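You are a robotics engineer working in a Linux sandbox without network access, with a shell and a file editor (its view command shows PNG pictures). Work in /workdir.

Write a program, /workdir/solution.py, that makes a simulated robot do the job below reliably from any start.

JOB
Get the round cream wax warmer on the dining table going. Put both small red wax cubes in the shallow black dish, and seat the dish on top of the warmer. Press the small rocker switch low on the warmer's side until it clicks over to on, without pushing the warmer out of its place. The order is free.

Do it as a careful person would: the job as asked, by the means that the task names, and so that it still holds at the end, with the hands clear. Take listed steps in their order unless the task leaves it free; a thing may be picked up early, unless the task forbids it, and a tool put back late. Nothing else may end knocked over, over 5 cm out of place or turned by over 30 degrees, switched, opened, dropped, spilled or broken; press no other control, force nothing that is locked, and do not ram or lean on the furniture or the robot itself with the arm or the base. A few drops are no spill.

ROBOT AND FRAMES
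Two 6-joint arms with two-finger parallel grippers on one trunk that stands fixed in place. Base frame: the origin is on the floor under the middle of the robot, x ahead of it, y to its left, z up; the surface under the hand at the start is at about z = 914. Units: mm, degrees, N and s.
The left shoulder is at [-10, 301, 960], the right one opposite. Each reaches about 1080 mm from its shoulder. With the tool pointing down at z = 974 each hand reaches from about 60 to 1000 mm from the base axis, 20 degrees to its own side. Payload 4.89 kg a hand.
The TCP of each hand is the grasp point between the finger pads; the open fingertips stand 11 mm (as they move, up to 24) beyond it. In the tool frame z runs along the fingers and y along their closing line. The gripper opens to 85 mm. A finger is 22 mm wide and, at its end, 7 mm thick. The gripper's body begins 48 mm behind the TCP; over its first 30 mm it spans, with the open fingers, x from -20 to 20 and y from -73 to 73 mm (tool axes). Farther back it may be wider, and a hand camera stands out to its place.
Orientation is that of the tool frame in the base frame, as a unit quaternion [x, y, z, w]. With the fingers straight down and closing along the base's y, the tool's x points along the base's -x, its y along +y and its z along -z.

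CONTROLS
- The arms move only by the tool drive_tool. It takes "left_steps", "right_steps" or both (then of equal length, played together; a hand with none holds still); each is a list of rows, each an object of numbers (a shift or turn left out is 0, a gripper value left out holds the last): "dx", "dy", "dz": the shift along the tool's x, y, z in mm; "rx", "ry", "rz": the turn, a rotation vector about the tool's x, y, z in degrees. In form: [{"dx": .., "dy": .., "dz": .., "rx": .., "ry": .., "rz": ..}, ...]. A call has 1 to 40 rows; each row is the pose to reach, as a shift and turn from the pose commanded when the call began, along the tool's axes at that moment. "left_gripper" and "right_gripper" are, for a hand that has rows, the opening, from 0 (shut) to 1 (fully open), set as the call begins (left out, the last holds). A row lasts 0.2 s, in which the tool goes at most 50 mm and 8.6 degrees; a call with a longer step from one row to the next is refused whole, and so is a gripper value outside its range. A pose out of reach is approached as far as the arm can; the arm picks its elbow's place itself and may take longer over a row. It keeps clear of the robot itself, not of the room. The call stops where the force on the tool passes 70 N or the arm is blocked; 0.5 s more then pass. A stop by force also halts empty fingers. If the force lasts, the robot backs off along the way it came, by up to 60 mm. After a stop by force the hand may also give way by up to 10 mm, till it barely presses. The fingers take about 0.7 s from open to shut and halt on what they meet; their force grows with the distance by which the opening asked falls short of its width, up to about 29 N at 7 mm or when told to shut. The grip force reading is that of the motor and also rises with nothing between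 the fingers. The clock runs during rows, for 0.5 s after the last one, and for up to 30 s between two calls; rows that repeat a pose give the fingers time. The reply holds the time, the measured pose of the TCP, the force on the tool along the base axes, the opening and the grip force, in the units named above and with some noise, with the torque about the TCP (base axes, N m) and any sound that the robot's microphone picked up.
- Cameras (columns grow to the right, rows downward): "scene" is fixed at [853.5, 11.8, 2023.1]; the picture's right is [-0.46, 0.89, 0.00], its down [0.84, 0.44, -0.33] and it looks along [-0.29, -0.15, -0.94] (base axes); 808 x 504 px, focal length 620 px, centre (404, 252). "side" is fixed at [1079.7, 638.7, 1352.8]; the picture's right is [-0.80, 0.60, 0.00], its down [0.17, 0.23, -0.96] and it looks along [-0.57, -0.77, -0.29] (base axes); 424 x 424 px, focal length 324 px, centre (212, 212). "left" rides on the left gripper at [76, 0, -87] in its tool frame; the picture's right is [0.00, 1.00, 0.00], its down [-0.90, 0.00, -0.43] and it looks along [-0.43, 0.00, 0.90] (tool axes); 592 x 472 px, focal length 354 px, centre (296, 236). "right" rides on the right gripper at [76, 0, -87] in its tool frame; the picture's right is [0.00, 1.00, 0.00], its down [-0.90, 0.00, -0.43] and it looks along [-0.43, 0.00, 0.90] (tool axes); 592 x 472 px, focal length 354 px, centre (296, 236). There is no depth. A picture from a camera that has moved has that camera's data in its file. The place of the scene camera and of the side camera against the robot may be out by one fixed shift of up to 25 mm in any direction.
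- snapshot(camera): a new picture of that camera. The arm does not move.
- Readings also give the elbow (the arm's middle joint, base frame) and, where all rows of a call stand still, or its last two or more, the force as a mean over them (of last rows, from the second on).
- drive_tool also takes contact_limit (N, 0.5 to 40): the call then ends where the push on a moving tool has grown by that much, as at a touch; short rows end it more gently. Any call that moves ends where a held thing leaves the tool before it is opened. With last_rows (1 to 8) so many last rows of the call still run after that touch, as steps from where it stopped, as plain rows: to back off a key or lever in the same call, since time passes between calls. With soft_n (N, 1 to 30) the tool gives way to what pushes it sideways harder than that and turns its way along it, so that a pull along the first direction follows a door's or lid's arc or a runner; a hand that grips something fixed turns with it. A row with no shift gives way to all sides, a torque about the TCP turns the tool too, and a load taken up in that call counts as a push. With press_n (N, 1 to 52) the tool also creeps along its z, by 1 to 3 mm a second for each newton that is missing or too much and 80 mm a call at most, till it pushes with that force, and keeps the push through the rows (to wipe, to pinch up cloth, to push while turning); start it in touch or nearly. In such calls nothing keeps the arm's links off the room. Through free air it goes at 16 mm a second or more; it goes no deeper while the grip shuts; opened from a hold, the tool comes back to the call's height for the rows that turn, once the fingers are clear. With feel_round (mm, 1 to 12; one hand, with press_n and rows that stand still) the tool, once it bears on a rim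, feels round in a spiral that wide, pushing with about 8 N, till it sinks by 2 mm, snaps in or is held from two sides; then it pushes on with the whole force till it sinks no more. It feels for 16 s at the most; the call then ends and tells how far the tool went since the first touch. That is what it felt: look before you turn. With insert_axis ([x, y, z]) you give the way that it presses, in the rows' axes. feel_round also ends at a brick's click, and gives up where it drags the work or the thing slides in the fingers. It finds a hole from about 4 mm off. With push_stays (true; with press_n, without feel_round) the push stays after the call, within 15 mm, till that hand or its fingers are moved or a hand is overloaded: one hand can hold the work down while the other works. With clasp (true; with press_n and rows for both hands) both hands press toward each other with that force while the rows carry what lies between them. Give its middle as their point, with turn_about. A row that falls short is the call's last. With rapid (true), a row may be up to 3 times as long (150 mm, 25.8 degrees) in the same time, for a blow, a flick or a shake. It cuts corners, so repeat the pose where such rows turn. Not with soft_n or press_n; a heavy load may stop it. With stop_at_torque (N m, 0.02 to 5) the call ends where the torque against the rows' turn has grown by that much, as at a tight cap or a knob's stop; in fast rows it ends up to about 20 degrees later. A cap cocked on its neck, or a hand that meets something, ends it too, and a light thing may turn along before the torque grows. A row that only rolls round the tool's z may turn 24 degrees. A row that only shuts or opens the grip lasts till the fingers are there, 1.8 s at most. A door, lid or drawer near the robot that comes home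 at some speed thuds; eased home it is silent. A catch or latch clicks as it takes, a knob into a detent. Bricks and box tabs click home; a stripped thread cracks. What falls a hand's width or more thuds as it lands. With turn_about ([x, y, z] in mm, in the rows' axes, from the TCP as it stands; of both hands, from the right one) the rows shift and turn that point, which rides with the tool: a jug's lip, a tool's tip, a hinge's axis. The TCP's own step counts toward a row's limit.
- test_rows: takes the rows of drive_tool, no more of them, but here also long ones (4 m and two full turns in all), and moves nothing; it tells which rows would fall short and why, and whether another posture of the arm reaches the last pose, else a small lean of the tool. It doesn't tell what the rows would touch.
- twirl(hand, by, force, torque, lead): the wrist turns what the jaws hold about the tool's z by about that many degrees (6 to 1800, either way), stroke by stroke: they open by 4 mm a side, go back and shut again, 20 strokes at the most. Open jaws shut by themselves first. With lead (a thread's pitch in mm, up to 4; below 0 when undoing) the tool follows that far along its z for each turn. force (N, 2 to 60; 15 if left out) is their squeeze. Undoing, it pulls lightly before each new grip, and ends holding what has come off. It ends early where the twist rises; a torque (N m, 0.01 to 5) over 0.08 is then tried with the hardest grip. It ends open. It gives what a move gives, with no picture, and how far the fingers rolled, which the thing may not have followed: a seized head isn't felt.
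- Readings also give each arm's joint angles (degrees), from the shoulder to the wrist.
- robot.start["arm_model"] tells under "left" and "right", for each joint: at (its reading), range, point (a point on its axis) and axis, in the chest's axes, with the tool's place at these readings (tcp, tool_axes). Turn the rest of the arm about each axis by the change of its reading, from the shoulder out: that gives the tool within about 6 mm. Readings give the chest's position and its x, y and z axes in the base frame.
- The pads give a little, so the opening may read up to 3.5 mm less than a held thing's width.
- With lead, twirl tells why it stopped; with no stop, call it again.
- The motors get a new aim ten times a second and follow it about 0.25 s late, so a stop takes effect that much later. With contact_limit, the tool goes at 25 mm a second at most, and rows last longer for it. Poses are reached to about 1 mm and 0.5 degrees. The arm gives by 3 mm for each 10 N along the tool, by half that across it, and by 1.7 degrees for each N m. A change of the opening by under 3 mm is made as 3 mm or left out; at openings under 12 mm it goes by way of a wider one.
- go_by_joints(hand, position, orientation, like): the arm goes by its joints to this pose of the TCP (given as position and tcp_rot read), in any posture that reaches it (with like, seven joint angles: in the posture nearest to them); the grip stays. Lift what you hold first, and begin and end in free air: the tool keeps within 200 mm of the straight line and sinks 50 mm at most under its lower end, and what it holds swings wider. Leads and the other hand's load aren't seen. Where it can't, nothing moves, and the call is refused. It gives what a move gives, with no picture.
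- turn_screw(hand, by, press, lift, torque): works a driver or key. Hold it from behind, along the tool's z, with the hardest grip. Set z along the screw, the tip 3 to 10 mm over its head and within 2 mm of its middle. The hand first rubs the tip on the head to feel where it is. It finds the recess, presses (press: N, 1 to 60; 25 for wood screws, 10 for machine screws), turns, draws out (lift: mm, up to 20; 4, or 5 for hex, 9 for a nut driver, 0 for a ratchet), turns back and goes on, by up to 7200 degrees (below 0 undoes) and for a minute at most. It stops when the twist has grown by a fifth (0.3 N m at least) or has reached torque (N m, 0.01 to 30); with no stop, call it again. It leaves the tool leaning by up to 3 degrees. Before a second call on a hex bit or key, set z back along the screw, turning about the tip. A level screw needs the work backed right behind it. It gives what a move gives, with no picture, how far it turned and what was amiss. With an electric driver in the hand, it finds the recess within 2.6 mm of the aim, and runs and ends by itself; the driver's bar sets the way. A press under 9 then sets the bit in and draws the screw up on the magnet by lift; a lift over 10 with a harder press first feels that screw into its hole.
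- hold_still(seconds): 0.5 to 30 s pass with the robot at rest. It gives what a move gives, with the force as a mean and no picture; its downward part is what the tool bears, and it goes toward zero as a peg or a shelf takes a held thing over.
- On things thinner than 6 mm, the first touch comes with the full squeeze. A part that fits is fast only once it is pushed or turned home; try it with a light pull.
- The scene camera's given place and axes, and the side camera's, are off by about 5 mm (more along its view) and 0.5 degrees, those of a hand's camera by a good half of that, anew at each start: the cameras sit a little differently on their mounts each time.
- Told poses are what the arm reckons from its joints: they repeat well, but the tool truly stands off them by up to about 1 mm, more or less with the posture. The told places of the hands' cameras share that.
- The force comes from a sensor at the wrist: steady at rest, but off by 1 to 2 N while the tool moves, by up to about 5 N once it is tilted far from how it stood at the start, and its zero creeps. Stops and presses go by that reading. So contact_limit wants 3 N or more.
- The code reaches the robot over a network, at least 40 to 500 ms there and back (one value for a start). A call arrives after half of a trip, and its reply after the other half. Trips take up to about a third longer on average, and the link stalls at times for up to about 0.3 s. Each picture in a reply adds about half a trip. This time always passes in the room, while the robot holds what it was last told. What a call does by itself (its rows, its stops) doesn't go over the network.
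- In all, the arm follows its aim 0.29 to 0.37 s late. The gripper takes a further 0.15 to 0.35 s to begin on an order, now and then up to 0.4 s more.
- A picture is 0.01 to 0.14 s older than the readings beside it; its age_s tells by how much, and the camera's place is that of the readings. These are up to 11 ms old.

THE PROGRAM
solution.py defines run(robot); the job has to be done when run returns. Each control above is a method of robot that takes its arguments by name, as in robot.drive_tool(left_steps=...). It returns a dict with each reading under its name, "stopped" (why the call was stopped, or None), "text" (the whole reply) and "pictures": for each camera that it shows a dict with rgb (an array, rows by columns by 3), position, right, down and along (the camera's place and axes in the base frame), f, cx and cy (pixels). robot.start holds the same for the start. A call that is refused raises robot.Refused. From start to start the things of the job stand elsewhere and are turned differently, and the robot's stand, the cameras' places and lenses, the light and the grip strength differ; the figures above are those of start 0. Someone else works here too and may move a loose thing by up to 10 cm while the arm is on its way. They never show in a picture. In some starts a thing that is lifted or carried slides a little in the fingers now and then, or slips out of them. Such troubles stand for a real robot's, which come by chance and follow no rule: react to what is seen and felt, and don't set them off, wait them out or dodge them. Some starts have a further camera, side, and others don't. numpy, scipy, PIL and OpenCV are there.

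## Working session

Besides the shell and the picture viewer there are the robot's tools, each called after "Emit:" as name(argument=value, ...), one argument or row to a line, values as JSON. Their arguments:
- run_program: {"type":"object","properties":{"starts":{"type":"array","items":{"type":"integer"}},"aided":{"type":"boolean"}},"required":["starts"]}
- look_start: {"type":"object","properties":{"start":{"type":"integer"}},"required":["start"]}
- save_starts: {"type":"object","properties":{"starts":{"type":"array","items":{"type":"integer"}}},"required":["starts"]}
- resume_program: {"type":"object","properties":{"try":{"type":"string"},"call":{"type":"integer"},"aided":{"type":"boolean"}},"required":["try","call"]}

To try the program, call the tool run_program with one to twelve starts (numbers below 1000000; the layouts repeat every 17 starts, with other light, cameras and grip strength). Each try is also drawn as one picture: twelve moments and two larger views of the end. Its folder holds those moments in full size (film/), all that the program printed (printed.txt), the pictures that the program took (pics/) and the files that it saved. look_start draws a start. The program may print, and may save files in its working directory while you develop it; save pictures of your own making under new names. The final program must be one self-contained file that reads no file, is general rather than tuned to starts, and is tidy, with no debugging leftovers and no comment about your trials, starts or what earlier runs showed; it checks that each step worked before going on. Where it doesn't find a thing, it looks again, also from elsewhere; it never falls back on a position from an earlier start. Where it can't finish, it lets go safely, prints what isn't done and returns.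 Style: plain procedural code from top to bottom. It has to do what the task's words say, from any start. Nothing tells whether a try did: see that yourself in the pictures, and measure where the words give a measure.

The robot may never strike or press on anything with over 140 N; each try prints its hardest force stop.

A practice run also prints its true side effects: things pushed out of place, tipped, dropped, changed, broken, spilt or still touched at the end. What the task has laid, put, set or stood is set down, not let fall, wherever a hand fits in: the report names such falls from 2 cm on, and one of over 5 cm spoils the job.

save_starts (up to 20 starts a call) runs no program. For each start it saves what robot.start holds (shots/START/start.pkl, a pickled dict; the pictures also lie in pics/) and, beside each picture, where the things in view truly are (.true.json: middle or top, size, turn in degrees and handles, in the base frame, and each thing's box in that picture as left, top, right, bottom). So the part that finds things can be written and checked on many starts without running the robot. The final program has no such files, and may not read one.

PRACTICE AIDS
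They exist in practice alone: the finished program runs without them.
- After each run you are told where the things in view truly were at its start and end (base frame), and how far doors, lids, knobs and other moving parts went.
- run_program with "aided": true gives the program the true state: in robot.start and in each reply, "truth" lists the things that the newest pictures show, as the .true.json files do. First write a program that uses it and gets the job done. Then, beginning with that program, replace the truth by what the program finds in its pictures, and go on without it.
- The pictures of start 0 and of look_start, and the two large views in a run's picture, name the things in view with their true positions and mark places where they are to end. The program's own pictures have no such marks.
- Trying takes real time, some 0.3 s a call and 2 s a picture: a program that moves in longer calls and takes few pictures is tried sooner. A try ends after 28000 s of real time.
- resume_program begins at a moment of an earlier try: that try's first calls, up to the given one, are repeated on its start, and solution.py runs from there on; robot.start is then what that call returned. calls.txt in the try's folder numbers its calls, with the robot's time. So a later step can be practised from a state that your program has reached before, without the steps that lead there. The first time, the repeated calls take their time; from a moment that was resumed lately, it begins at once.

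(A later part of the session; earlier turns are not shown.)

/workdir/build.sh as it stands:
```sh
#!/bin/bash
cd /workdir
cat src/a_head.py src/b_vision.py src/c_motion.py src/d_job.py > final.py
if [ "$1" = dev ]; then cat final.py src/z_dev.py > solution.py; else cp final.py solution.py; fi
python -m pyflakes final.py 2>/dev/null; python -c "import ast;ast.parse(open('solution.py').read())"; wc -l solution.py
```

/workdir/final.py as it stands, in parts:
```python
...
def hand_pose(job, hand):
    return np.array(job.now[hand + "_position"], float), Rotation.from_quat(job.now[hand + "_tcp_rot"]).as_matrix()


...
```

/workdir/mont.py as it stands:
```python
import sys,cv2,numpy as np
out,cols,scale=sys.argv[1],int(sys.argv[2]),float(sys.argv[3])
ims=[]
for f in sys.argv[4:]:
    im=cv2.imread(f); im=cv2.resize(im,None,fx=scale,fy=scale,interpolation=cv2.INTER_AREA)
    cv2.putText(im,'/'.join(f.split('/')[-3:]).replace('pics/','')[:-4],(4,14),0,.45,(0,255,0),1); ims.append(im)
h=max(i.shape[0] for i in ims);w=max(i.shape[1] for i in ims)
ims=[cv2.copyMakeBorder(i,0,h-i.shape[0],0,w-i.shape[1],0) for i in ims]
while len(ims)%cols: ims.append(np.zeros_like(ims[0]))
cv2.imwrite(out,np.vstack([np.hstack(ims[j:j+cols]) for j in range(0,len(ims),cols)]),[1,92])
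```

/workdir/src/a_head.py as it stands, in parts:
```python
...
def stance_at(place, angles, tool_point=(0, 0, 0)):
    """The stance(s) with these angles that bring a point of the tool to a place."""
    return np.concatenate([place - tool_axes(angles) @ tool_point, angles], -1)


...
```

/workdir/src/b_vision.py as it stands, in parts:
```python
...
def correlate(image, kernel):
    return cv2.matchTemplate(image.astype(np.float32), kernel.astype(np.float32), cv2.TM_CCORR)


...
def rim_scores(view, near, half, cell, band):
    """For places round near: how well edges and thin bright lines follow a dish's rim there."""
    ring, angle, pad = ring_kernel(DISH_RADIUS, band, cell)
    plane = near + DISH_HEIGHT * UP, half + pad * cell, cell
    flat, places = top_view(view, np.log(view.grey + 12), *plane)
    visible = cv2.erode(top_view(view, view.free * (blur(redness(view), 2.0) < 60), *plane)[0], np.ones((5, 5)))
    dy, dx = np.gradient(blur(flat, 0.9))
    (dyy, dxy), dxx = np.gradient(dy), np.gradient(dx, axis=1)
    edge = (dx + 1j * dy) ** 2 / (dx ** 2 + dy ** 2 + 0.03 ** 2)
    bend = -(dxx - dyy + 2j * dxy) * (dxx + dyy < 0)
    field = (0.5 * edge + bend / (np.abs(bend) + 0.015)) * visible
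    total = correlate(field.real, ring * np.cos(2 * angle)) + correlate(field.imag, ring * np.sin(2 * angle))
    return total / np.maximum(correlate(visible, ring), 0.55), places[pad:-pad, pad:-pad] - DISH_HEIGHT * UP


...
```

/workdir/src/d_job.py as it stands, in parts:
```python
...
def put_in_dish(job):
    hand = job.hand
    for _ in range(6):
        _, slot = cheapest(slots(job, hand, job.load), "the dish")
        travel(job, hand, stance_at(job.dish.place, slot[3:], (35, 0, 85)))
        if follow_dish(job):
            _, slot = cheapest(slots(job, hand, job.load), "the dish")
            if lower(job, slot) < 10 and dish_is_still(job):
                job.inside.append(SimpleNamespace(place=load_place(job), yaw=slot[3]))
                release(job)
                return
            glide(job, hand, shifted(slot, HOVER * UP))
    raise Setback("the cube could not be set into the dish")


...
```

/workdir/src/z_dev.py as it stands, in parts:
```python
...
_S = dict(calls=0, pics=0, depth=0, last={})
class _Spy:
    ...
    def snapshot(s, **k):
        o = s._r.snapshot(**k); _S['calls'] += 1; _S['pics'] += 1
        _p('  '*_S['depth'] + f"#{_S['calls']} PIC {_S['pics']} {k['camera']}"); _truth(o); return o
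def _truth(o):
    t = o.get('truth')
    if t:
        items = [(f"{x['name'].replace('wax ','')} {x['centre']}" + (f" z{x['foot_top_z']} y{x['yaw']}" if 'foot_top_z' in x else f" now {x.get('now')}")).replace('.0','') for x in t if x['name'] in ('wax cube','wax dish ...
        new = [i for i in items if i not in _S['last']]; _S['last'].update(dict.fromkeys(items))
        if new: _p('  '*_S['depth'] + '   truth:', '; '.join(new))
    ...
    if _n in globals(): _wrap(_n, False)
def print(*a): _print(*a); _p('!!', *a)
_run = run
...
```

```bash
cd /workdir && awk '/>put_in_dish/{n++} n>=2' runs/013_start6/log.txt | head -60 | cut -c1-210; echo ......; awk '/>take_dish/{n++} n>=1' runs/013_start3/log.txt | grep -v find_cubes | head -120 | cut -c1-230
```

```text
>put_in_dish
   cheapest -> [right, [ 717.6 -195.2  944.7   15.    -0.1    0.1]] (0.00s)
  #72 t=122.0 R n=12 at [ 736.7 -190.7  999.2] F [-1.  -0.7 -0.9] op 24.0   
  #73 PIC 25 right
   find_dish -> [ 704.9 -201.8  914. ] (0.04s)
   find_cubes -> [] (0.00s)
   find_cubes -> [] (0.01s)
   cheapest -> [right, [ 720.  -197.   944.7   15.    -0.1    0.1]] (0.00s)
  >lower
    #74 t=123.7 R n=4 at [ 719.6 -197.2  971.4] F [ 0.   0.  -0.8] op 24.0   
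       truth: cube [719, -197, 954] z[945, 963] y-165
    #75 t=128.4 R n=23 at [ 720.2 -197.   944.9] F [-0.8 -0.6  0.5] op 24.0 c stopped in row 20 (right hand): the force on the tool changed by as much as was asked; the 
       truth: cube [720, -197, 927] z[918, 936] y-165
   lower -> 0.20 (0.03s)
  #76 PIC 26 right
   find_dish -> [ 703.2 -199.3  914. ] (0.01s)
  >release
    #77 t=130.0 R n=2 at [ 720.2 -197.   945. ] F [-0.6 -0.6 -0.1] op 33.2   
    #78 t=131.5 R n=4 at [ 720.  -197.   989.9] F [-0.7  0.3 -1.5] op 32.8   
>locate_dish
   cheapest -> [right, [ 719.1 -197.  1034.    18.7    0.     0. ]] (0.00s)
  #79 t=133.0 R n=4 at [ 719.6 -196.9 1033.2] F [-0.7 -0.8 -1. ] op 84.8   
  #80 PIC 27 right
   find_dish -> [ 703.1 -199.4  914. ] (0.03s)
   find_cubes -> [<place=[ 721.3 -197.2  918. ] yaw=15.00 score=0.75>] (0.10s)
   find_cubes -> [<place=[ 723.1 -196.7  914. ] yaw=15.00 score=0.78>] (0.12s)
>locate_cube
   cheapest -> [right, [756.3 133.8 942.4   0.   12.    0. ]] (0.00s)
   cheapest -> [right, [ 751.1  132.3 1034.5    8.3   12.     0. ]] (0.00s)
  #81 t=137.1 R n=14 at [ 750.3  131.7 1035. ] F [ 0.4 -1.3 -1.1] op 84.8   
  #82 PIC 28 right
   find_cubes -> [<place=[754.3 142.6 914. ] yaw=28.00 score=0.87>] (0.14s)
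 locate_cube -> <place=[754.3 142.6 914. ] yaw=28.00 score=0.87> (0.44s)
>take_cube
   cheapest -> [right, [749.9 140.2 942.4  28.   12.    0. ]] (0.00s)
  #83 t=139.7 R n=7 at [742.  136.7 986.9] F [-0.3 -0.8 -0.5] op 46.0   
  #84 PIC 29 right
   find_cubes -> [<place=[755.3 142.8 914. ] yaw=25.00 score=0.85>] (0.13s)
  #85 t=141.2 R n=3 at [745.8 137.9 966.9] F [-0.2 -1.   0. ] op 46.0   
  #86 t=143.5 R n=8 at [751.6 140.6 942.6] F [ 0.2 -1.   0.3] op 46.0 c  
  #87 PIC 30 right
   find_cubes -> [<place=[754.8 142.6 914. ] yaw=26.00 score=0.83>] (0.11s)
  >grip
    #88 t=146.3 R n=2 at [751.5 140.7 942.5] F [ 0.5 -0.4 -0.1] op 24.0   
       truth: cube [752, 141, 923] z[914, 932] y24
    #89 t=147.8 R n=4 at [751.2 140.6 974.4] F [ 0.  -1.2 -0.9] op 24.0   
       truth: cube [752, 141, 955] z[946, 964] y24
>put_in_dish
   cheapest -> [right, [ 684.1 -204.9  946.6   15.    12.     0.1]] (0.00s)
  #90 t=152.8 R n=21 at [ 718.7 -195.3 1003.2] F [-0.3 -0.6 -0.6] op 24.0   
     truth: cube [720, -195, 984] z[975, 993] y14
  #91 PIC 31 right
   find_dish -> [ 704.8 -201.2  914. ] (0.03s)
   find_cubes -> [<place=[ 727.5 -195.2  918. ] yaw=15.00 score=0.55>] (0.04s)
   find_cubes -> [] (0.06s)
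   cheapest -> [right, [ 685.8 -206.7  946.6   15.    12.     0.1]] (0.00s)
  >lower
    #92 t=154.8 R n=5 at [ 686.  -206.9  973. ] F [ 0.2 -0.5 -0.2] op 24.0   
       truth: cube [687, -206, 954] z[945, 963] y14
    #93 t=159.2 R n=22 at [ 685.9 -206.8  946.1] F [ 0.  -1.2  0. ] op 24.0 c stopped in row 19 (right hand): the force on the tool changed by as much as was asked; the 
......
>take_dish
   cheapest -> [right, [464.8 -67.8 943.9  40.    0.   15. ]] (0.00s)
  #44 t=87.9 R n=7 at [472.4 -77.2 987.3] F [-0.5  0.5  0.5] op 18.5   
  #45 PIC 16 right
   find_dish -> [434.6 -32.7 914. ] (0.04s)
   cheapest -> [right, [464.4 -68.2 943.9  40.    0.   15. ]] (0.00s)
  #46 t=90.2 R n=3 at [468.  -72.9 968.5] F [-0.2 -0.6  1.2] op 18.5   
  #47 t=93.0 R n=10 at [465.  -68.  943.5] F [-0.4 -0.8  0.6] op 18.5 c  
  #48 PIC 17 right
   find_dish -> [435.  -31.6 914. ] (0.01s)
  >grip
    #49 t=95.0 R n=2 at [464.9 -68.1 943.7] F [-0.9 -0.1  1.6] op 5.2   
       truth: cube [424, -43, 927] z[918, 936] y43; dish [437, -32, 924] z[914, 935] y151; cube [449, -21, 927] z[918, 936] y43
    #50 t=96.4 R n=4 at [464.7 -68.3 975.5] F [-0.1  0.2 -0.3] op 0.0  stopped in row 4 (right hand): the held thing left the tool; the commanded pose is now the 
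       truth: cube [423, -37, 927] z[918, 936] y35; dish [437, -32, 924] z[914, 934] y146; cube [449, -20, 927] z[918, 936] y38
!! Setback: the dish slipped out of the fingers
>let_go
  #51 t=98.4 R n=6 at [ 469.6  -74.5 1004.3] F [-0.6 -0.3  0.2] op 0.0 c  
>locate_dish
   cheapest -> [right, [ 444.8  -22.1 1034.    46.     0.     0. ]] (0.00s)
  #52 t=100.7 R n=7 at [ 444.9  -21.7 1034.3] F [-0.1 -0.2 -0.7] op 84.8   
  #53 PIC 18 right
   find_dish -> [436.  -31.2 914. ] (0.03s)
>take_dish
   cheapest -> [right, [465.8 -66.7 943.9  40.    0.   15. ]] (0.00s)
  #54 t=103.6 R n=6 at [472.9 -76.2 987.8] F [-0.6 -0.2  0.5] op 18.5   
  #55 PIC 19 right
   find_dish -> [437.  -32.3 914. ] (0.04s)
   cheapest -> [right, [466.8 -67.8 943.9  40.    0.   15. ]] (0.00s)
  #56 t=105.8 R n=3 at [471.2 -72.5 967.8] F [ 0.3 -0.3  0.5] op 18.5   
  #57 t=108.5 R n=9 at [467.  -68.2 943.7] F [-0.4 -0.3  1.4] op 18.5 c  
  #58 PIC 20 right
   find_dish -> [436.7 -31.2 914. ] (0.01s)
  >grip
    #59 t=110.4 R n=2 at [467.  -68.4 943.8] F [-0.7 -0.4  1.3] op 3.6   
       truth: cube [424, -39, 928] z[919, 938] y37; dish [437, -34, 925] z[913, 938] y148; cube [449, -22, 928] z[919, 938] y40
    #60 t=112.1 R n=4 at [467.2 -67.6 975.6] F [-0.1 -0.5 -1.2] op 3.6   
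       truth: cube [424, -39, 960] z[951, 970] y37; dish [438, -33, 957] z[945, 970] y148; cube [450, -21, 960] z[951, 970] y40
>seat_dish
   cheapest -> [right, [ 808.1 -406.  1097.6  240.     0.    14.9]] (0.00s)
  #61 t=114.7 R n=22 at [ 507.2 -125.1  975.8] F [-0.3  0.2  0.5] op 0.0  stopped in row 10 (right hand): the held thing left the tool; the commanded pose is now th 
     truth: cube [456, -56, 927] z[918, 936] y17; dish [473, -60, 924] z[914, 934] y129; cube [486, -49, 927] z[918, 936] y22
!! Setback: the dish slipped out of the fingers
>let_go
  #62 t=116.8 R n=5 at [ 507.6 -133.2 1004.6] F [ 0.  -0.2  0.7] op 0.0 c  
>locate_dish
   cheapest -> [right, [ 518.   -76.3 1034.     7.6    0.     0. ]] (0.00s)
  #63 t=118.9 R n=6 at [ 518.2  -75.7 1034.5] F [-0.3  0.2 -0.3] op 85.2   
  #64 PIC 21 right
   find_dish -> [472.6 -59.8 914. ] (0.03s)
>take_dish
   cheapest -> [right, [ 472.6 -106.1  943.9    0.     0.    15. ]] (0.00s)
  #65 t=121.9 R n=7 at [ 472.8 -117.6  987. ] F [-0.2  0.5  0.2] op 17.9   
  #66 PIC 22 right
   find_dish -> [472.9 -60.9 914. ] (0.03s)
   cheapest -> [right, [ 472.9 -107.2  943.9    0.     0.    15. ]] (0.00s)
  #67 t=124.1 R n=3 at [ 472.4 -114.2  968.2] F [-0.1 -1.4  0.5] op 17.9   
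  #68 t=127.0 R n=10 at [ 473.6 -106.9  943.8] F [-0.7 -0.9  0.6] op 17.9 c  
  #69 PIC 23 right
   find_dish -> [473.3 -60.5 914. ] (0.01s)
  >grip
    #70 t=129.1 R n=2 at [ 473.4 -107.2  943.7] F [-0.2 -0.8  0.4] op 7.2   
       truth: cube [457, -57, 928] z[919, 938] y16; dish [473, -61, 925] z[913, 937] y128; cube [488, -50, 928] z[919, 938] y21
    #71 t=130.8 R n=4 at [ 473.7 -107.   976.1] F [-0.4 -0.9 -1.1] op 7.2   
       truth: cube [457, -57, 961] z[951, 970] y16; dish [473, -61, 958] z[946, 970] y128; cube [488, -50, 961] z[951, 970] y21
>seat_dish
   cheapest -> [right, [ 808.4 -407.1 1097.7  240.    -0.1   15.1]] (0.00s)
  #72 t=138.0 R n=32 at [ 652.9 -327.1  976.1] F [-0.4  0.3 -1.7] op 7.2   
     truth: cube [705, -338, 961] z[952, 970] y-104; dish [693, -350, 958] z[946, 970] y8; cube [696, -368, 961] z[952, 970] y-98
  >lower
    #73 t=140.9 R n=10 at [ 652.2 -327.9 1124.3] F [ 0.3 -0.7 -3.3] op 7.2   
       truth: cube [704, -339, 1109] z[1100, 1119] y-104; dish [692, -351, 1106] z[1094, 1119] y8; cube [695, -369, 1109] z[1100, 1119] y-98
    #74 t=144.2 R n=12 at [ 808.6 -406.6 1124.2] F [-0.9  0.3 -1.8] op 7.2   
       truth: cube [861, -417, 1109] z[1100, 1119] y-104; dish [849, -429, 1106] z[1094, 1118] y8; cube [852, -447, 1109] z[1099, 1118] y-98
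    #75 t=145.6 R n=3 at [ 808.4 -407.7 1123.6] F [-0.3  0.7 -1.9] op 7.2   
       truth: cube [860, -419, 1109] z[1099, 1118] y-104; dish [849, -430, 1105] z[1093, 1118] y8; cube [851, -448, 1108] z[1099, 1118] y-98
    #76 t=150.4 R n=22 at [ 808.1 -407.  1096.4] F [ 0.1 -0.1  0.1] op 7.2 c stopped in row 21 (right hand): the force on the tool changed by as much as was asked; the 
       truth: cube [860, -418, 1081] z[1072, 1091] y-104; dish [848, -430, 1078] z[1066, 1090] y8; cube [851, -448, 1081] z[1072, 1091] y-98
   lower -> -1.31 (0.07s)
  #77 PIC 24 right
   find_dish -> [ 849.9 -430.5 1067.9] (0.01s)
  >release
    #78 t=152.4 R n=2 at [ 808.  -407.1 1096.4] F [ 0.   0.1 -0.8] op 18.5   
       truth: cube [860, -418, 1080] z[1071, 1089] y-104; dish [848, -430, 1077] z[1067, 1087] y8; cube [851, -448, 1080] z[1071, 1089] y-98
    #79 t=154.0 R n=4 at [ 797.9 -400.5 1139.5] F [ 0.2 -0.1 -1.9] op 18.5   
>locate_dish
   cheapest -> [right, [ 843.3 -420.4 1188.4  -60.7   12.     0. ]] (0.00s)
  #80 t=158.5 R n=18 at [ 843.7 -420.8 1188.2] F [ 0.5  0.7 -0.8] op 85.2   
  #81 PIC 25 right
   find_dish -> [ 846.7 -428.8 1067.9] (0.02s)
>switch_on
  >locate_switch
    #82 t=162.3 R n=12 at [ 740.4 -313.3 1098.2] F [ 0.2  1.4 -2.4] op 85.2   
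    #83 PIC 26 right
    #84 t=166.0 R n=13 at [ 691.  -410.4 1097.7] F [-0.1 -0.3 -3.2] op 85.2   
    #85 PIC 27 right
     find_switch -> <pivot=[ 794.  -410.  1006.4] azimuth=160.85 angle=-20.00 score=0.78> (0.17s)
    #86 t=168.5 R n=6 at [ 736.3 -389.  1051.9] F [-0.9  0.2 -2.8] op 85.2   
    #87 PIC 28 right
     find_switch -> <pivot=[ 793.8 -409.9 1006.6] azimuth=160.75 angle=-20.00 score=0.78> (0.25s)
   locate_switch -> <pivot=[ 793.8 -409.9 1006.6] azimuth=160.75 angle=-20.00 score=0.78> (0.54s)
  #88 t=170.9 R n=5 at [ 737.  -391.2 1008. ] F [ 0.   0.6 -4.1] op 16.4   
  #89 t=175.6 R n=19 at [ 765.9 -399.6 1007.7] F [-1.2  1.1 -3.5] op 16.4 c  
  #90 t=177.4 R n=2 at [ 765.9 -399.5 1007.9] F [-1.1  1.2 -3.5] op 5.6   
     truth: warmer switch [789, -408, 1005] now 0
  #91 t=179.9 R n=8 at [ 773.8 -402.4 1027.4] F [ 0.5 -0.5 -2.1] op 5.6   click
     truth: cube [861, -418, 1080] z[1071, 1089] y-103; dish [849, -430, 1077] z[1067, 1087] y8; cube [853, -448, 1080] z[1071, 1089] y-98; warmer switch [789, -408, 1009] now 40
  #92 t=181.7 R n=2 at [ 773.4 -402.7 1028.8] F [-0.7  0.1 -2.5] op 46.0   
     truth: cube [861, -418, 1080] z[1071, 1089] y-104
  #93 t=184.1 R n=8 at [ 704.9 -378.4 1110.6] F [ 0.3  0.  -3.7] op 84.8   
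  #94 PIC 29 right
   find_switch -> <pivot=[ 793.  -410.1 1006.4] azimuth=161.22 angle=20.00 score=0.71> (0.10s)
!! Done: the warmer is loaded and on.
```

```bash
cd /workdir && head -130 runs/013_start6/log.txt | cut -c1-200; grep -A12 '#93 ' runs/013_start6/log.txt | cut -c1-200
```

```text
   truth: cube [640, -99, 923] z[914, 932] y152; dish [703, -200, 924] z[914, 934] y113; cube [752, 142, 923] z[914, 932] y25; warmer [900, -480, 1022] z[977, 1067] y-170; warmer switch [839, -458, 10
 fit_mount -> [ 1.8 -0.5 -2.6 -0.1 -0.   0.2] (0.34s)
 fit_mount -> [-1.   1.9  2.4  0.1 -0.3 -0.2] (0.23s)
#1 t=4.3 L n=15 at [ 369.7  398.5 1253.9] F [ 0.1  0.  -0.1] op 85.2   
#2 t=6.0 R n=5 at [ 370.2 -399.4 1253.9] F [ 0.1 -0.2 -1.3] op 85.2   
>locate_warmer
  >park
  #3 PIC 1 scene
   red_blobs -> [[[ 649.  -105.8  914. ], 26.86], [[1116.1 -152.5  914. ], 66.29], [[761.3 133.8 914. ], 24.09]] (0.01s)
   red_blobs -> [[[ 649.  -105.8  914. ], 26.86], [[1116.1 -152.5  914. ], 66.29], [[761.3 133.8 914. ], 24.09]] (0.01s)
   find_warmer -> [ 905.3 -482.9  989.5] (0.26s)
   spot_dishes -> [[ 712. -208.  914.], [336. -56. 914.], [450. 216. 914.]] (0.25s)
   cheapest -> [right, [ 857.8 -450.6 1200.5  -34.3   24.     0. ]] (0.00s)
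  #4 t=11.1 R n=19 at [ 857.9 -448.6 1199. ] F [-0.3 -0.6  0. ] op 85.2   
  #5 PIC 2 right
   find_warmer -> [ 898.3 -480.3  979.4] (0.16s)
>locate_dish
   cheapest -> [right, [ 723.2 -218.  1034.   -42.     0.     0. ]] (0.00s)
  #6 t=14.7 R n=13 at [ 722.4 -217.8 1034.8] F [-0.2 -0.6  0.3] op 85.2   
  #7 PIC 3 right
   find_dish -> [ 702.5 -199.3  914. ] (0.04s)
   find_cubes -> [] (0.00s)
   find_cubes -> [] (0.01s)
>locate_cube
   cheapest -> [right, [ 649.  -105.8  940.6    0.     0.     0. ]] (0.00s)
   cheapest -> [right, [ 661.8 -113.7 1034.   -31.9    0.     0. ]] (0.00s)
  #8 t=17.3 R n=7 at [ 662.3 -114.  1033.8] F [ 0.3 -0.2 -0.7] op 85.2   
  #9 PIC 4 right
   find_cubes -> [<place=[640.5 -99.3 914. ] yaw=62.00 score=1.00>] (0.14s)
 locate_cube -> <place=[640.5 -99.3 914. ] yaw=62.00 score=1.00> (0.47s)
>take_cube
   cheapest -> [right, [640.5 -99.3 940.6 332.    0.    0. ]] (0.00s)
  #10 t=19.3 R n=4 at [640.9 -99.1 985.3] F [-0.6 -0.3 -0.2] op 46.0   
  #11 PIC 5 right
   find_cubes -> [<place=[640.5 -99.3 914. ] yaw=62.00 score=0.93>] (0.12s)
  #12 t=21.0 R n=3 at [640.1 -98.9 965.6] F [-0.2 -0.4 -0.5] op 46.0   
  #13 t=23.3 R n=8 at [641.2 -99.7 940.4] F [ 0.1 -0.8 -0.7] op 46.0 c  
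  #14 PIC 6 right
   find_cubes -> [<place=[640.8 -99.8 914. ] yaw=61.00 score=0.92>] (0.09s)
  >grip
    #15 t=25.2 R n=2 at [641.2 -99.7 940.7] F [-0.5 -0.8 -0.8] op 24.0   
    #16 t=26.7 R n=4 at [641.  -99.7 972.2] F [-0.3 -0.5 -1.2] op 24.0   
       truth: cube [640, -99, 955] z[946, 964] y152
>put_in_dish
   cheapest -> [right, [ 687.3 -203.1  944.4   15.    -0.1   -0. ]] (0.00s)
  #17 t=30.1 R n=13 at [ 736.5 -190.4  999.2] F [-0.6 -0.1 -1. ] op 24.0   
     truth: cube [735, -190, 982] z[973, 991] y-165
  #18 PIC 7 right
   find_dish -> [ 704.9 -201.8  914. ] (0.03s)
   find_cubes -> [] (0.00s)
   find_cubes -> [] (0.01s)
   cheapest -> [right, [ 689.7 -205.6  944.4   15.    -0.1   -0. ]] (0.00s)
  >lower
    #19 t=32.3 R n=6 at [ 689.5 -206.   970.3] F [ 0.5  0.2 -0.3] op 24.0   
       truth: cube [688, -206, 953] z[944, 962] y-165
    #20 t=36.8 R n=22 at [ 689.3 -205.4  944.5] F [-0.6 -0.1  1. ] op 24.0 c stopped in row 20 (right hand): the force on the tool changed by as much as was asked; the 
       truth: cube [688, -205, 927] z[918, 936] y-165
   lower -> 0.10 (0.03s)
  #21 PIC 8 right
   find_dish -> None (0.01s)
  #22 t=38.7 R n=5 at [ 689.7 -205.8  989.4] F [-0.3 -0.5 -0.7] op 24.0   
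     truth: cube [689, -206, 972] z[963, 981] y-165
   cheapest -> [right, [ 689.7 -205.6  944.4   15.    -0.1   -0. ]] (0.00s)
  #23 t=40.5 R n=5 at [ 739.  -192.1  998.3] F [-1.  -0.4 -0.3] op 24.0   
     truth: cube [738, -192, 981] z[972, 990] y-165
  #24 PIC 9 right
   find_dish -> [ 702.4 -199.4  914. ] (0.04s)
   find_cubes -> [] (0.00s)
   find_cubes -> [] (0.01s)
   cheapest -> [right, [ 687.2 -203.2  944.4   15.    -0.1   -0. ]] (0.00s)
  >lower
    #25 t=42.6 R n=6 at [ 687.2 -203.5  970.8] F [-0.6 -0.2  0.3] op 24.0   
       truth: cube [686, -203, 953] z[944, 962] y-165
    #26 t=47.0 R n=22 at [ 687.6 -203.3  944.5] F [-0.7 -0.5  0.7] op 24.0 c stopped in row 19 (right hand): the force on the tool changed by as much as was asked; the 
       truth: cube [686, -203, 927] z[918, 936] y-165
   lower -> 0.10 (0.03s)
  #27 PIC 10 right
   find_dish -> None (0.01s)
  #28 t=48.8 R n=5 at [ 686.8 -203.   989.1] F [ 0.2 -0.2  0. ] op 24.0   
     truth: cube [686, -203, 972] z[962, 981] y-165
   cheapest -> [right, [ 687.2 -203.2  944.4   15.    -0.1   -0. ]] (0.00s)
  #29 t=50.6 R n=5 at [ 736.1 -190.1  999.6] F [-0.3 -0.6 -0.3] op 24.0   
  #30 PIC 11 right
   find_dish -> [ 704.8 -201.9  914. ] (0.04s)
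   find_cubes -> [] (0.00s)
   find_cubes -> [] (0.01s)
   cheapest -> [right, [ 689.6 -205.7  944.4   15.    -0.1   -0. ]] (0.00s)
  >lower
    #31 t=52.7 R n=6 at [ 689.7 -206.2  970.3] F [ 0.1  0.  -0.1] op 24.0   
       truth: cube [689, -206, 953] z[944, 962] y-165
    #32 t=57.1 R n=22 at [ 689.5 -205.9  944.7] F [-0.9 -0.2  0.8] op 24.0 c stopped in row 19 (right hand): the force on the tool changed by as much as was asked; the 
       truth: cube [688, -206, 927] z[918, 936] y-165
   lower -> 0.30 (0.03s)
  #33 PIC 12 right
   find_dish -> None (0.01s)
  #34 t=58.9 R n=5 at [ 689.7 -205.5  989.2] F [-0.5 -0.4 -1.1] op 24.0   
     truth: cube [688, -206, 972] z[963, 981] y-165
   cheapest -> [right, [ 689.6 -205.7  944.4   15.    -0.1   -0. ]] (0.00s)
  #35 t=60.7 R n=5 at [ 739.5 -192.4  998.7] F [-0.5 -0.5 -1.1] op 24.0   
  #36 PIC 13 right
     truth: cube [738, -193, 981] z[972, 990] y-165
   find_dish -> [ 703.  -199.5  914. ] (0.03s)
   find_cubes -> [] (0.00s)
   find_cubes -> [] (0.01s)
   cheapest -> [right, [ 687.8 -203.3  944.4   15.    -0.1   -0. ]] (0.00s)
  >lower
    #37 t=62.8 R n=6 at [ 687.3 -203.2  970.4] F [-0.8 -0.7 -0.7] op 24.0   
    #38 t=67.2 R n=22 at [ 687.9 -203.1  944.7] F [-1.1 -0.2  0.7] op 24.0 c stopped in row 19 (right hand): the force on the tool changed by as much as was asked; the 
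       truth: cube [687, -203, 927] z[918, 936] y-165
   lower -> 0.30 (0.03s)
  #39 PIC 14 right
   find_dish -> None (0.01s)
  #40 t=69.1 R n=5 at [ 687.3 -203.4  989.1] F [ 0.2 -0.2 -1.3] op 24.0   
     truth: cube [686, -203, 972] z[963, 981] y-165
   cheapest -> [right, [ 687.8 -203.3  944.4   15.    -0.1   -0. ]] (0.00s)
  #41 t=70.9 R n=5 at [ 736.8 -190.3  998.7] F [-0.7 -0.8 -0.4] op 24.0   
     truth: cube [736, -190, 981] z[972, 990] y-165
  #42 PIC 15 right
   find_dish -> [ 704.7 -201.3  914. ] (0.04s)
   find_cubes -> [] (0.00s)
   find_cubes -> [] (0.01s)
   cheapest -> [right, [ 689.5 -205.1  944.4   15.    -0.1   -0. ]] (0.00s)
  >lower
    #43 t=73.0 R n=6 at [ 689.9 -205.5  970.9] F [-0.9  0.3  0. ] op 24.0   
       truth: cube [689, -205, 953] z[944, 963] y-165
    #44 t=77.7 R n=23 at [ 689.7 -204.6  944.5] F [-0.1 -0.7  0.9] op 24.0 c stopped in row 21 (right hand): the force on the tool changed by as much as was asked; the 
   lower -> 0.10 (0.03s)
  #45 PIC 16 right
   find_dish -> None (0.01s)
  #46 t=79.5 R n=5 at [ 689.2 -205.8  989.1] F [-0.2 -0.5 -0.8] op 24.0   
    #93 t=159.2 R n=22 at [ 685.9 -206.8  946.1] F [ 0.  -1.2  0. ] op 24.0 c stopped in row 19 (right hand): the force on the tool changed by as much as was asked; the 
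       truth: cube [687, -206, 927] z[918, 936] y15
   lower -> -0.50 (0.03s)
  #94 PIC 32 right
   find_dish -> None (0.01s)
  #95 t=161.0 R n=5 at [ 685.9 -207.2  991.3] F [-0.2 -1.5 -0.6] op 24.0   
     truth: cube [687, -206, 972] z[963, 981] y14
   cheapest -> [right, [ 685.8 -206.7  946.6   15.    12.     0.1]] (0.00s)
  #96 t=162.8 R n=5 at [ 721.  -196.1 1004.3] F [-0.4 -0.9 -0.2] op 24.0   
     truth: cube [722, -195, 985] z[976, 995] y14
  #97 PIC 33 right
   find_dish -> [ 704.4 -200.9  914. ] (0.03s)
   find_cubes -> [<place=[ 727.6 -195.4  918. ] yaw=15.00 score=0.59>] (0.08s)
```

```bash
cd /workdir && cat > pics.py <<'EOF'
"""pics.py run n... -> file names of the n-th pictures taken by the program"""
import sys,glob
def pic(run,n):
    f=sorted([x for x in glob.glob(f'runs/{run}/pics/*.png') if '/000_' not in x],key=lambda x:int(x.split('/')[-1].split('_')[0])); return f[n-1]
if __name__=='__main__': print(' '.join(pic(sys.argv[1],int(n)) for n in sys.argv[2:]))
EOF
python mont.py /tmp/m.jpg 3 1.0 $(python pics.py 013_start6 7 8 9 26 31 32); cat $(python pics.py 013_start6 8 | sed 's/png/json/'); ls runs/013_start6/pics | head -30 | tr '\n' ' '
```

```text
{"position": [615.7, -224.3, 1031.4], "right": [-0.2602, 0.9656, -0.0022], "down": [0.873, 0.2362, 0.4268], "along": [0.4127, 0.109, -0.9043], "f": 354.5, "cx": 296.0, "cy": 236.0, "age_s": 0.124}000_left.json 000_left.png 000_right.json 000_right.png 000_scene.json 000_scene.png 000_side.json 000_side.png 004_scene.json 004_scene.png 007_right.json 007_right.png 009_right.json 009_right.png 012_right.json 012_right.png 014_right.json 014_right.png 018_right.json 018_right.png 023_right.json 023_right.png 027_right.json 027_right.png 030_right.json 030_right.png 034_right.json 034_right.png 038_right.json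 038_right.png 
```

View /tmp/m.jpg

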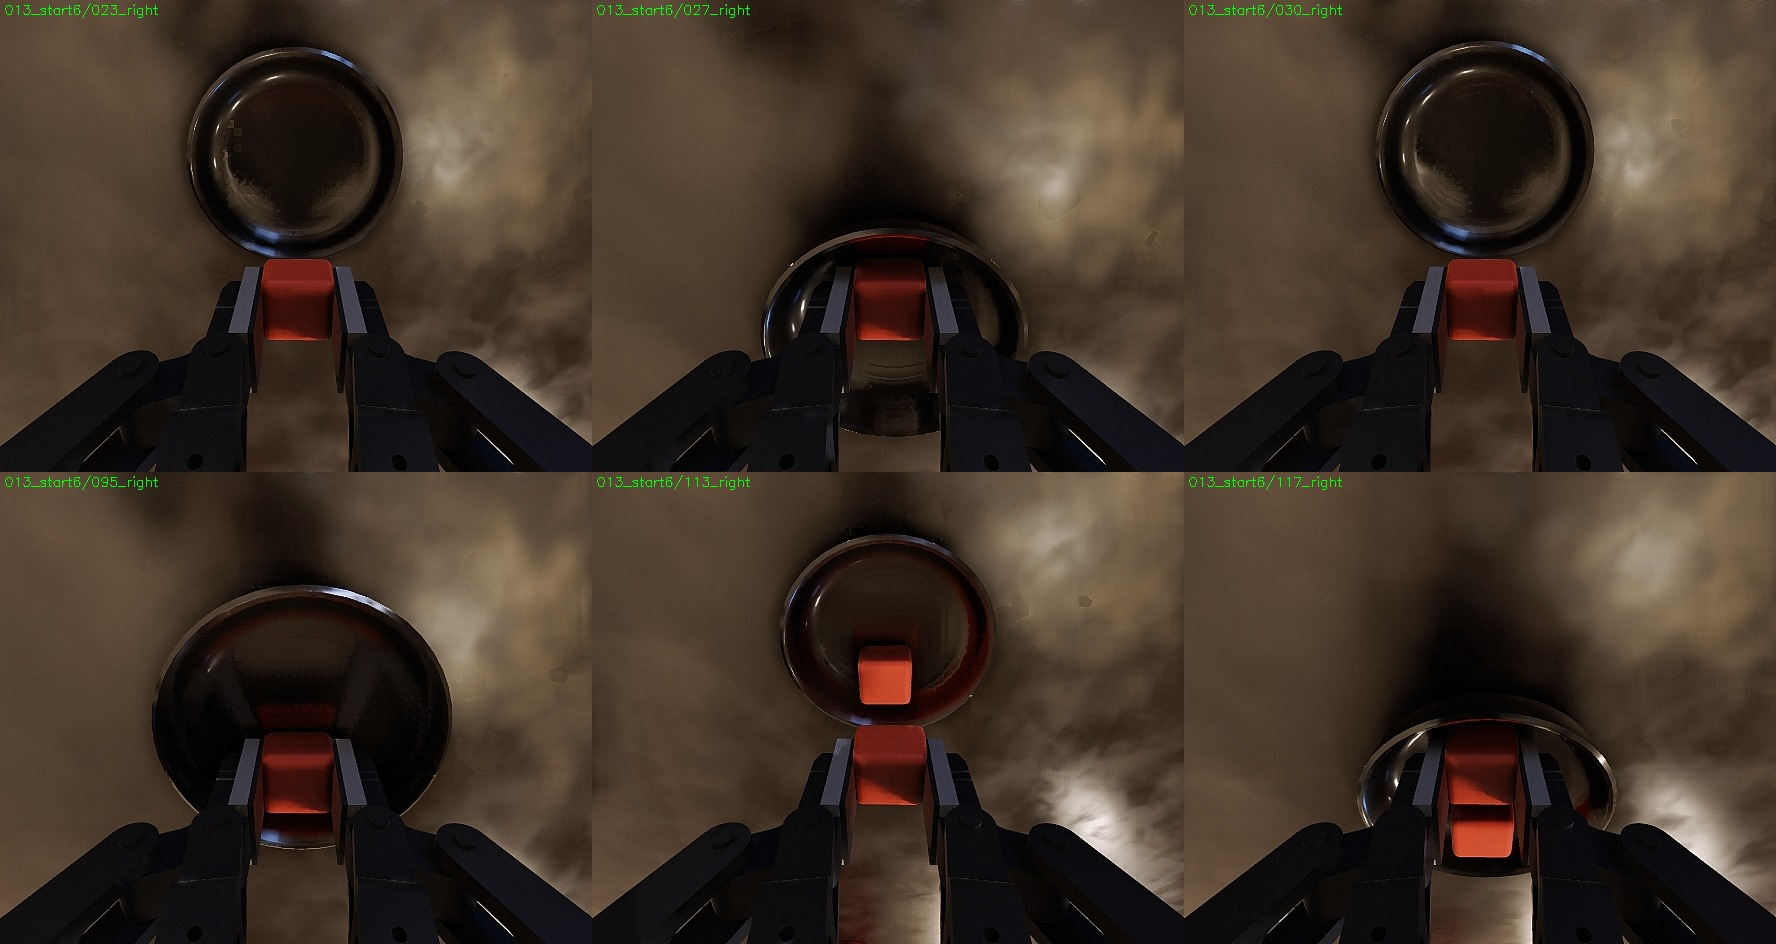

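```bash
cd /workdir && python - <<'EOF'
s=open('src/d_job.py').read()
s=s.replace("stance_at(job.dish.place, slot[3:], (35, 0, 85))","stance_at(job.dish.place, slot[3:], (45, 0, 110))")
open('src/d_job.py','w').write(s)
s=open('src/b_vision.py').read()
s=s.replace("np.maximum(correlate(visible, ring), 0.55)","np.maximum(correlate(visible, ring), 0.4)")
open('src/b_vision.py','w').write(s)
s=open('src/z_dev.py').read()
s=s.replace("""{k['camera']}"); _truth(o); return o""","""{k['camera']}"); _truth(o); _S['truth'] = o.get('truth'); return o""")
s=s.replace("def print(*a)","""import pickle as _pk, traceback as _tb
_recs = []; _snap = snap
def snap(job, hand):
    v = _snap(job, hand)
    _recs.append(dict(n=_S['pics'], hand=hand, mount=job.mounts[hand], pose=hand_pose(job, hand), opening=job.now[hand + '_opening'],
        load=job.load and vars(job.load), truth=_S['truth'], stack=[f.name for f in _tb.extract_stack()][-7:-1], warmer=job.warmer, dish=job.dish and job.dish.place))
    _pk.dump(_recs, open('recs.pkl', 'wb')); return v
def print(*a)""")
open('src/z_dev.py','w').write(s)
EOF
./build.sh dev
```

```text
1240 solution.py
```

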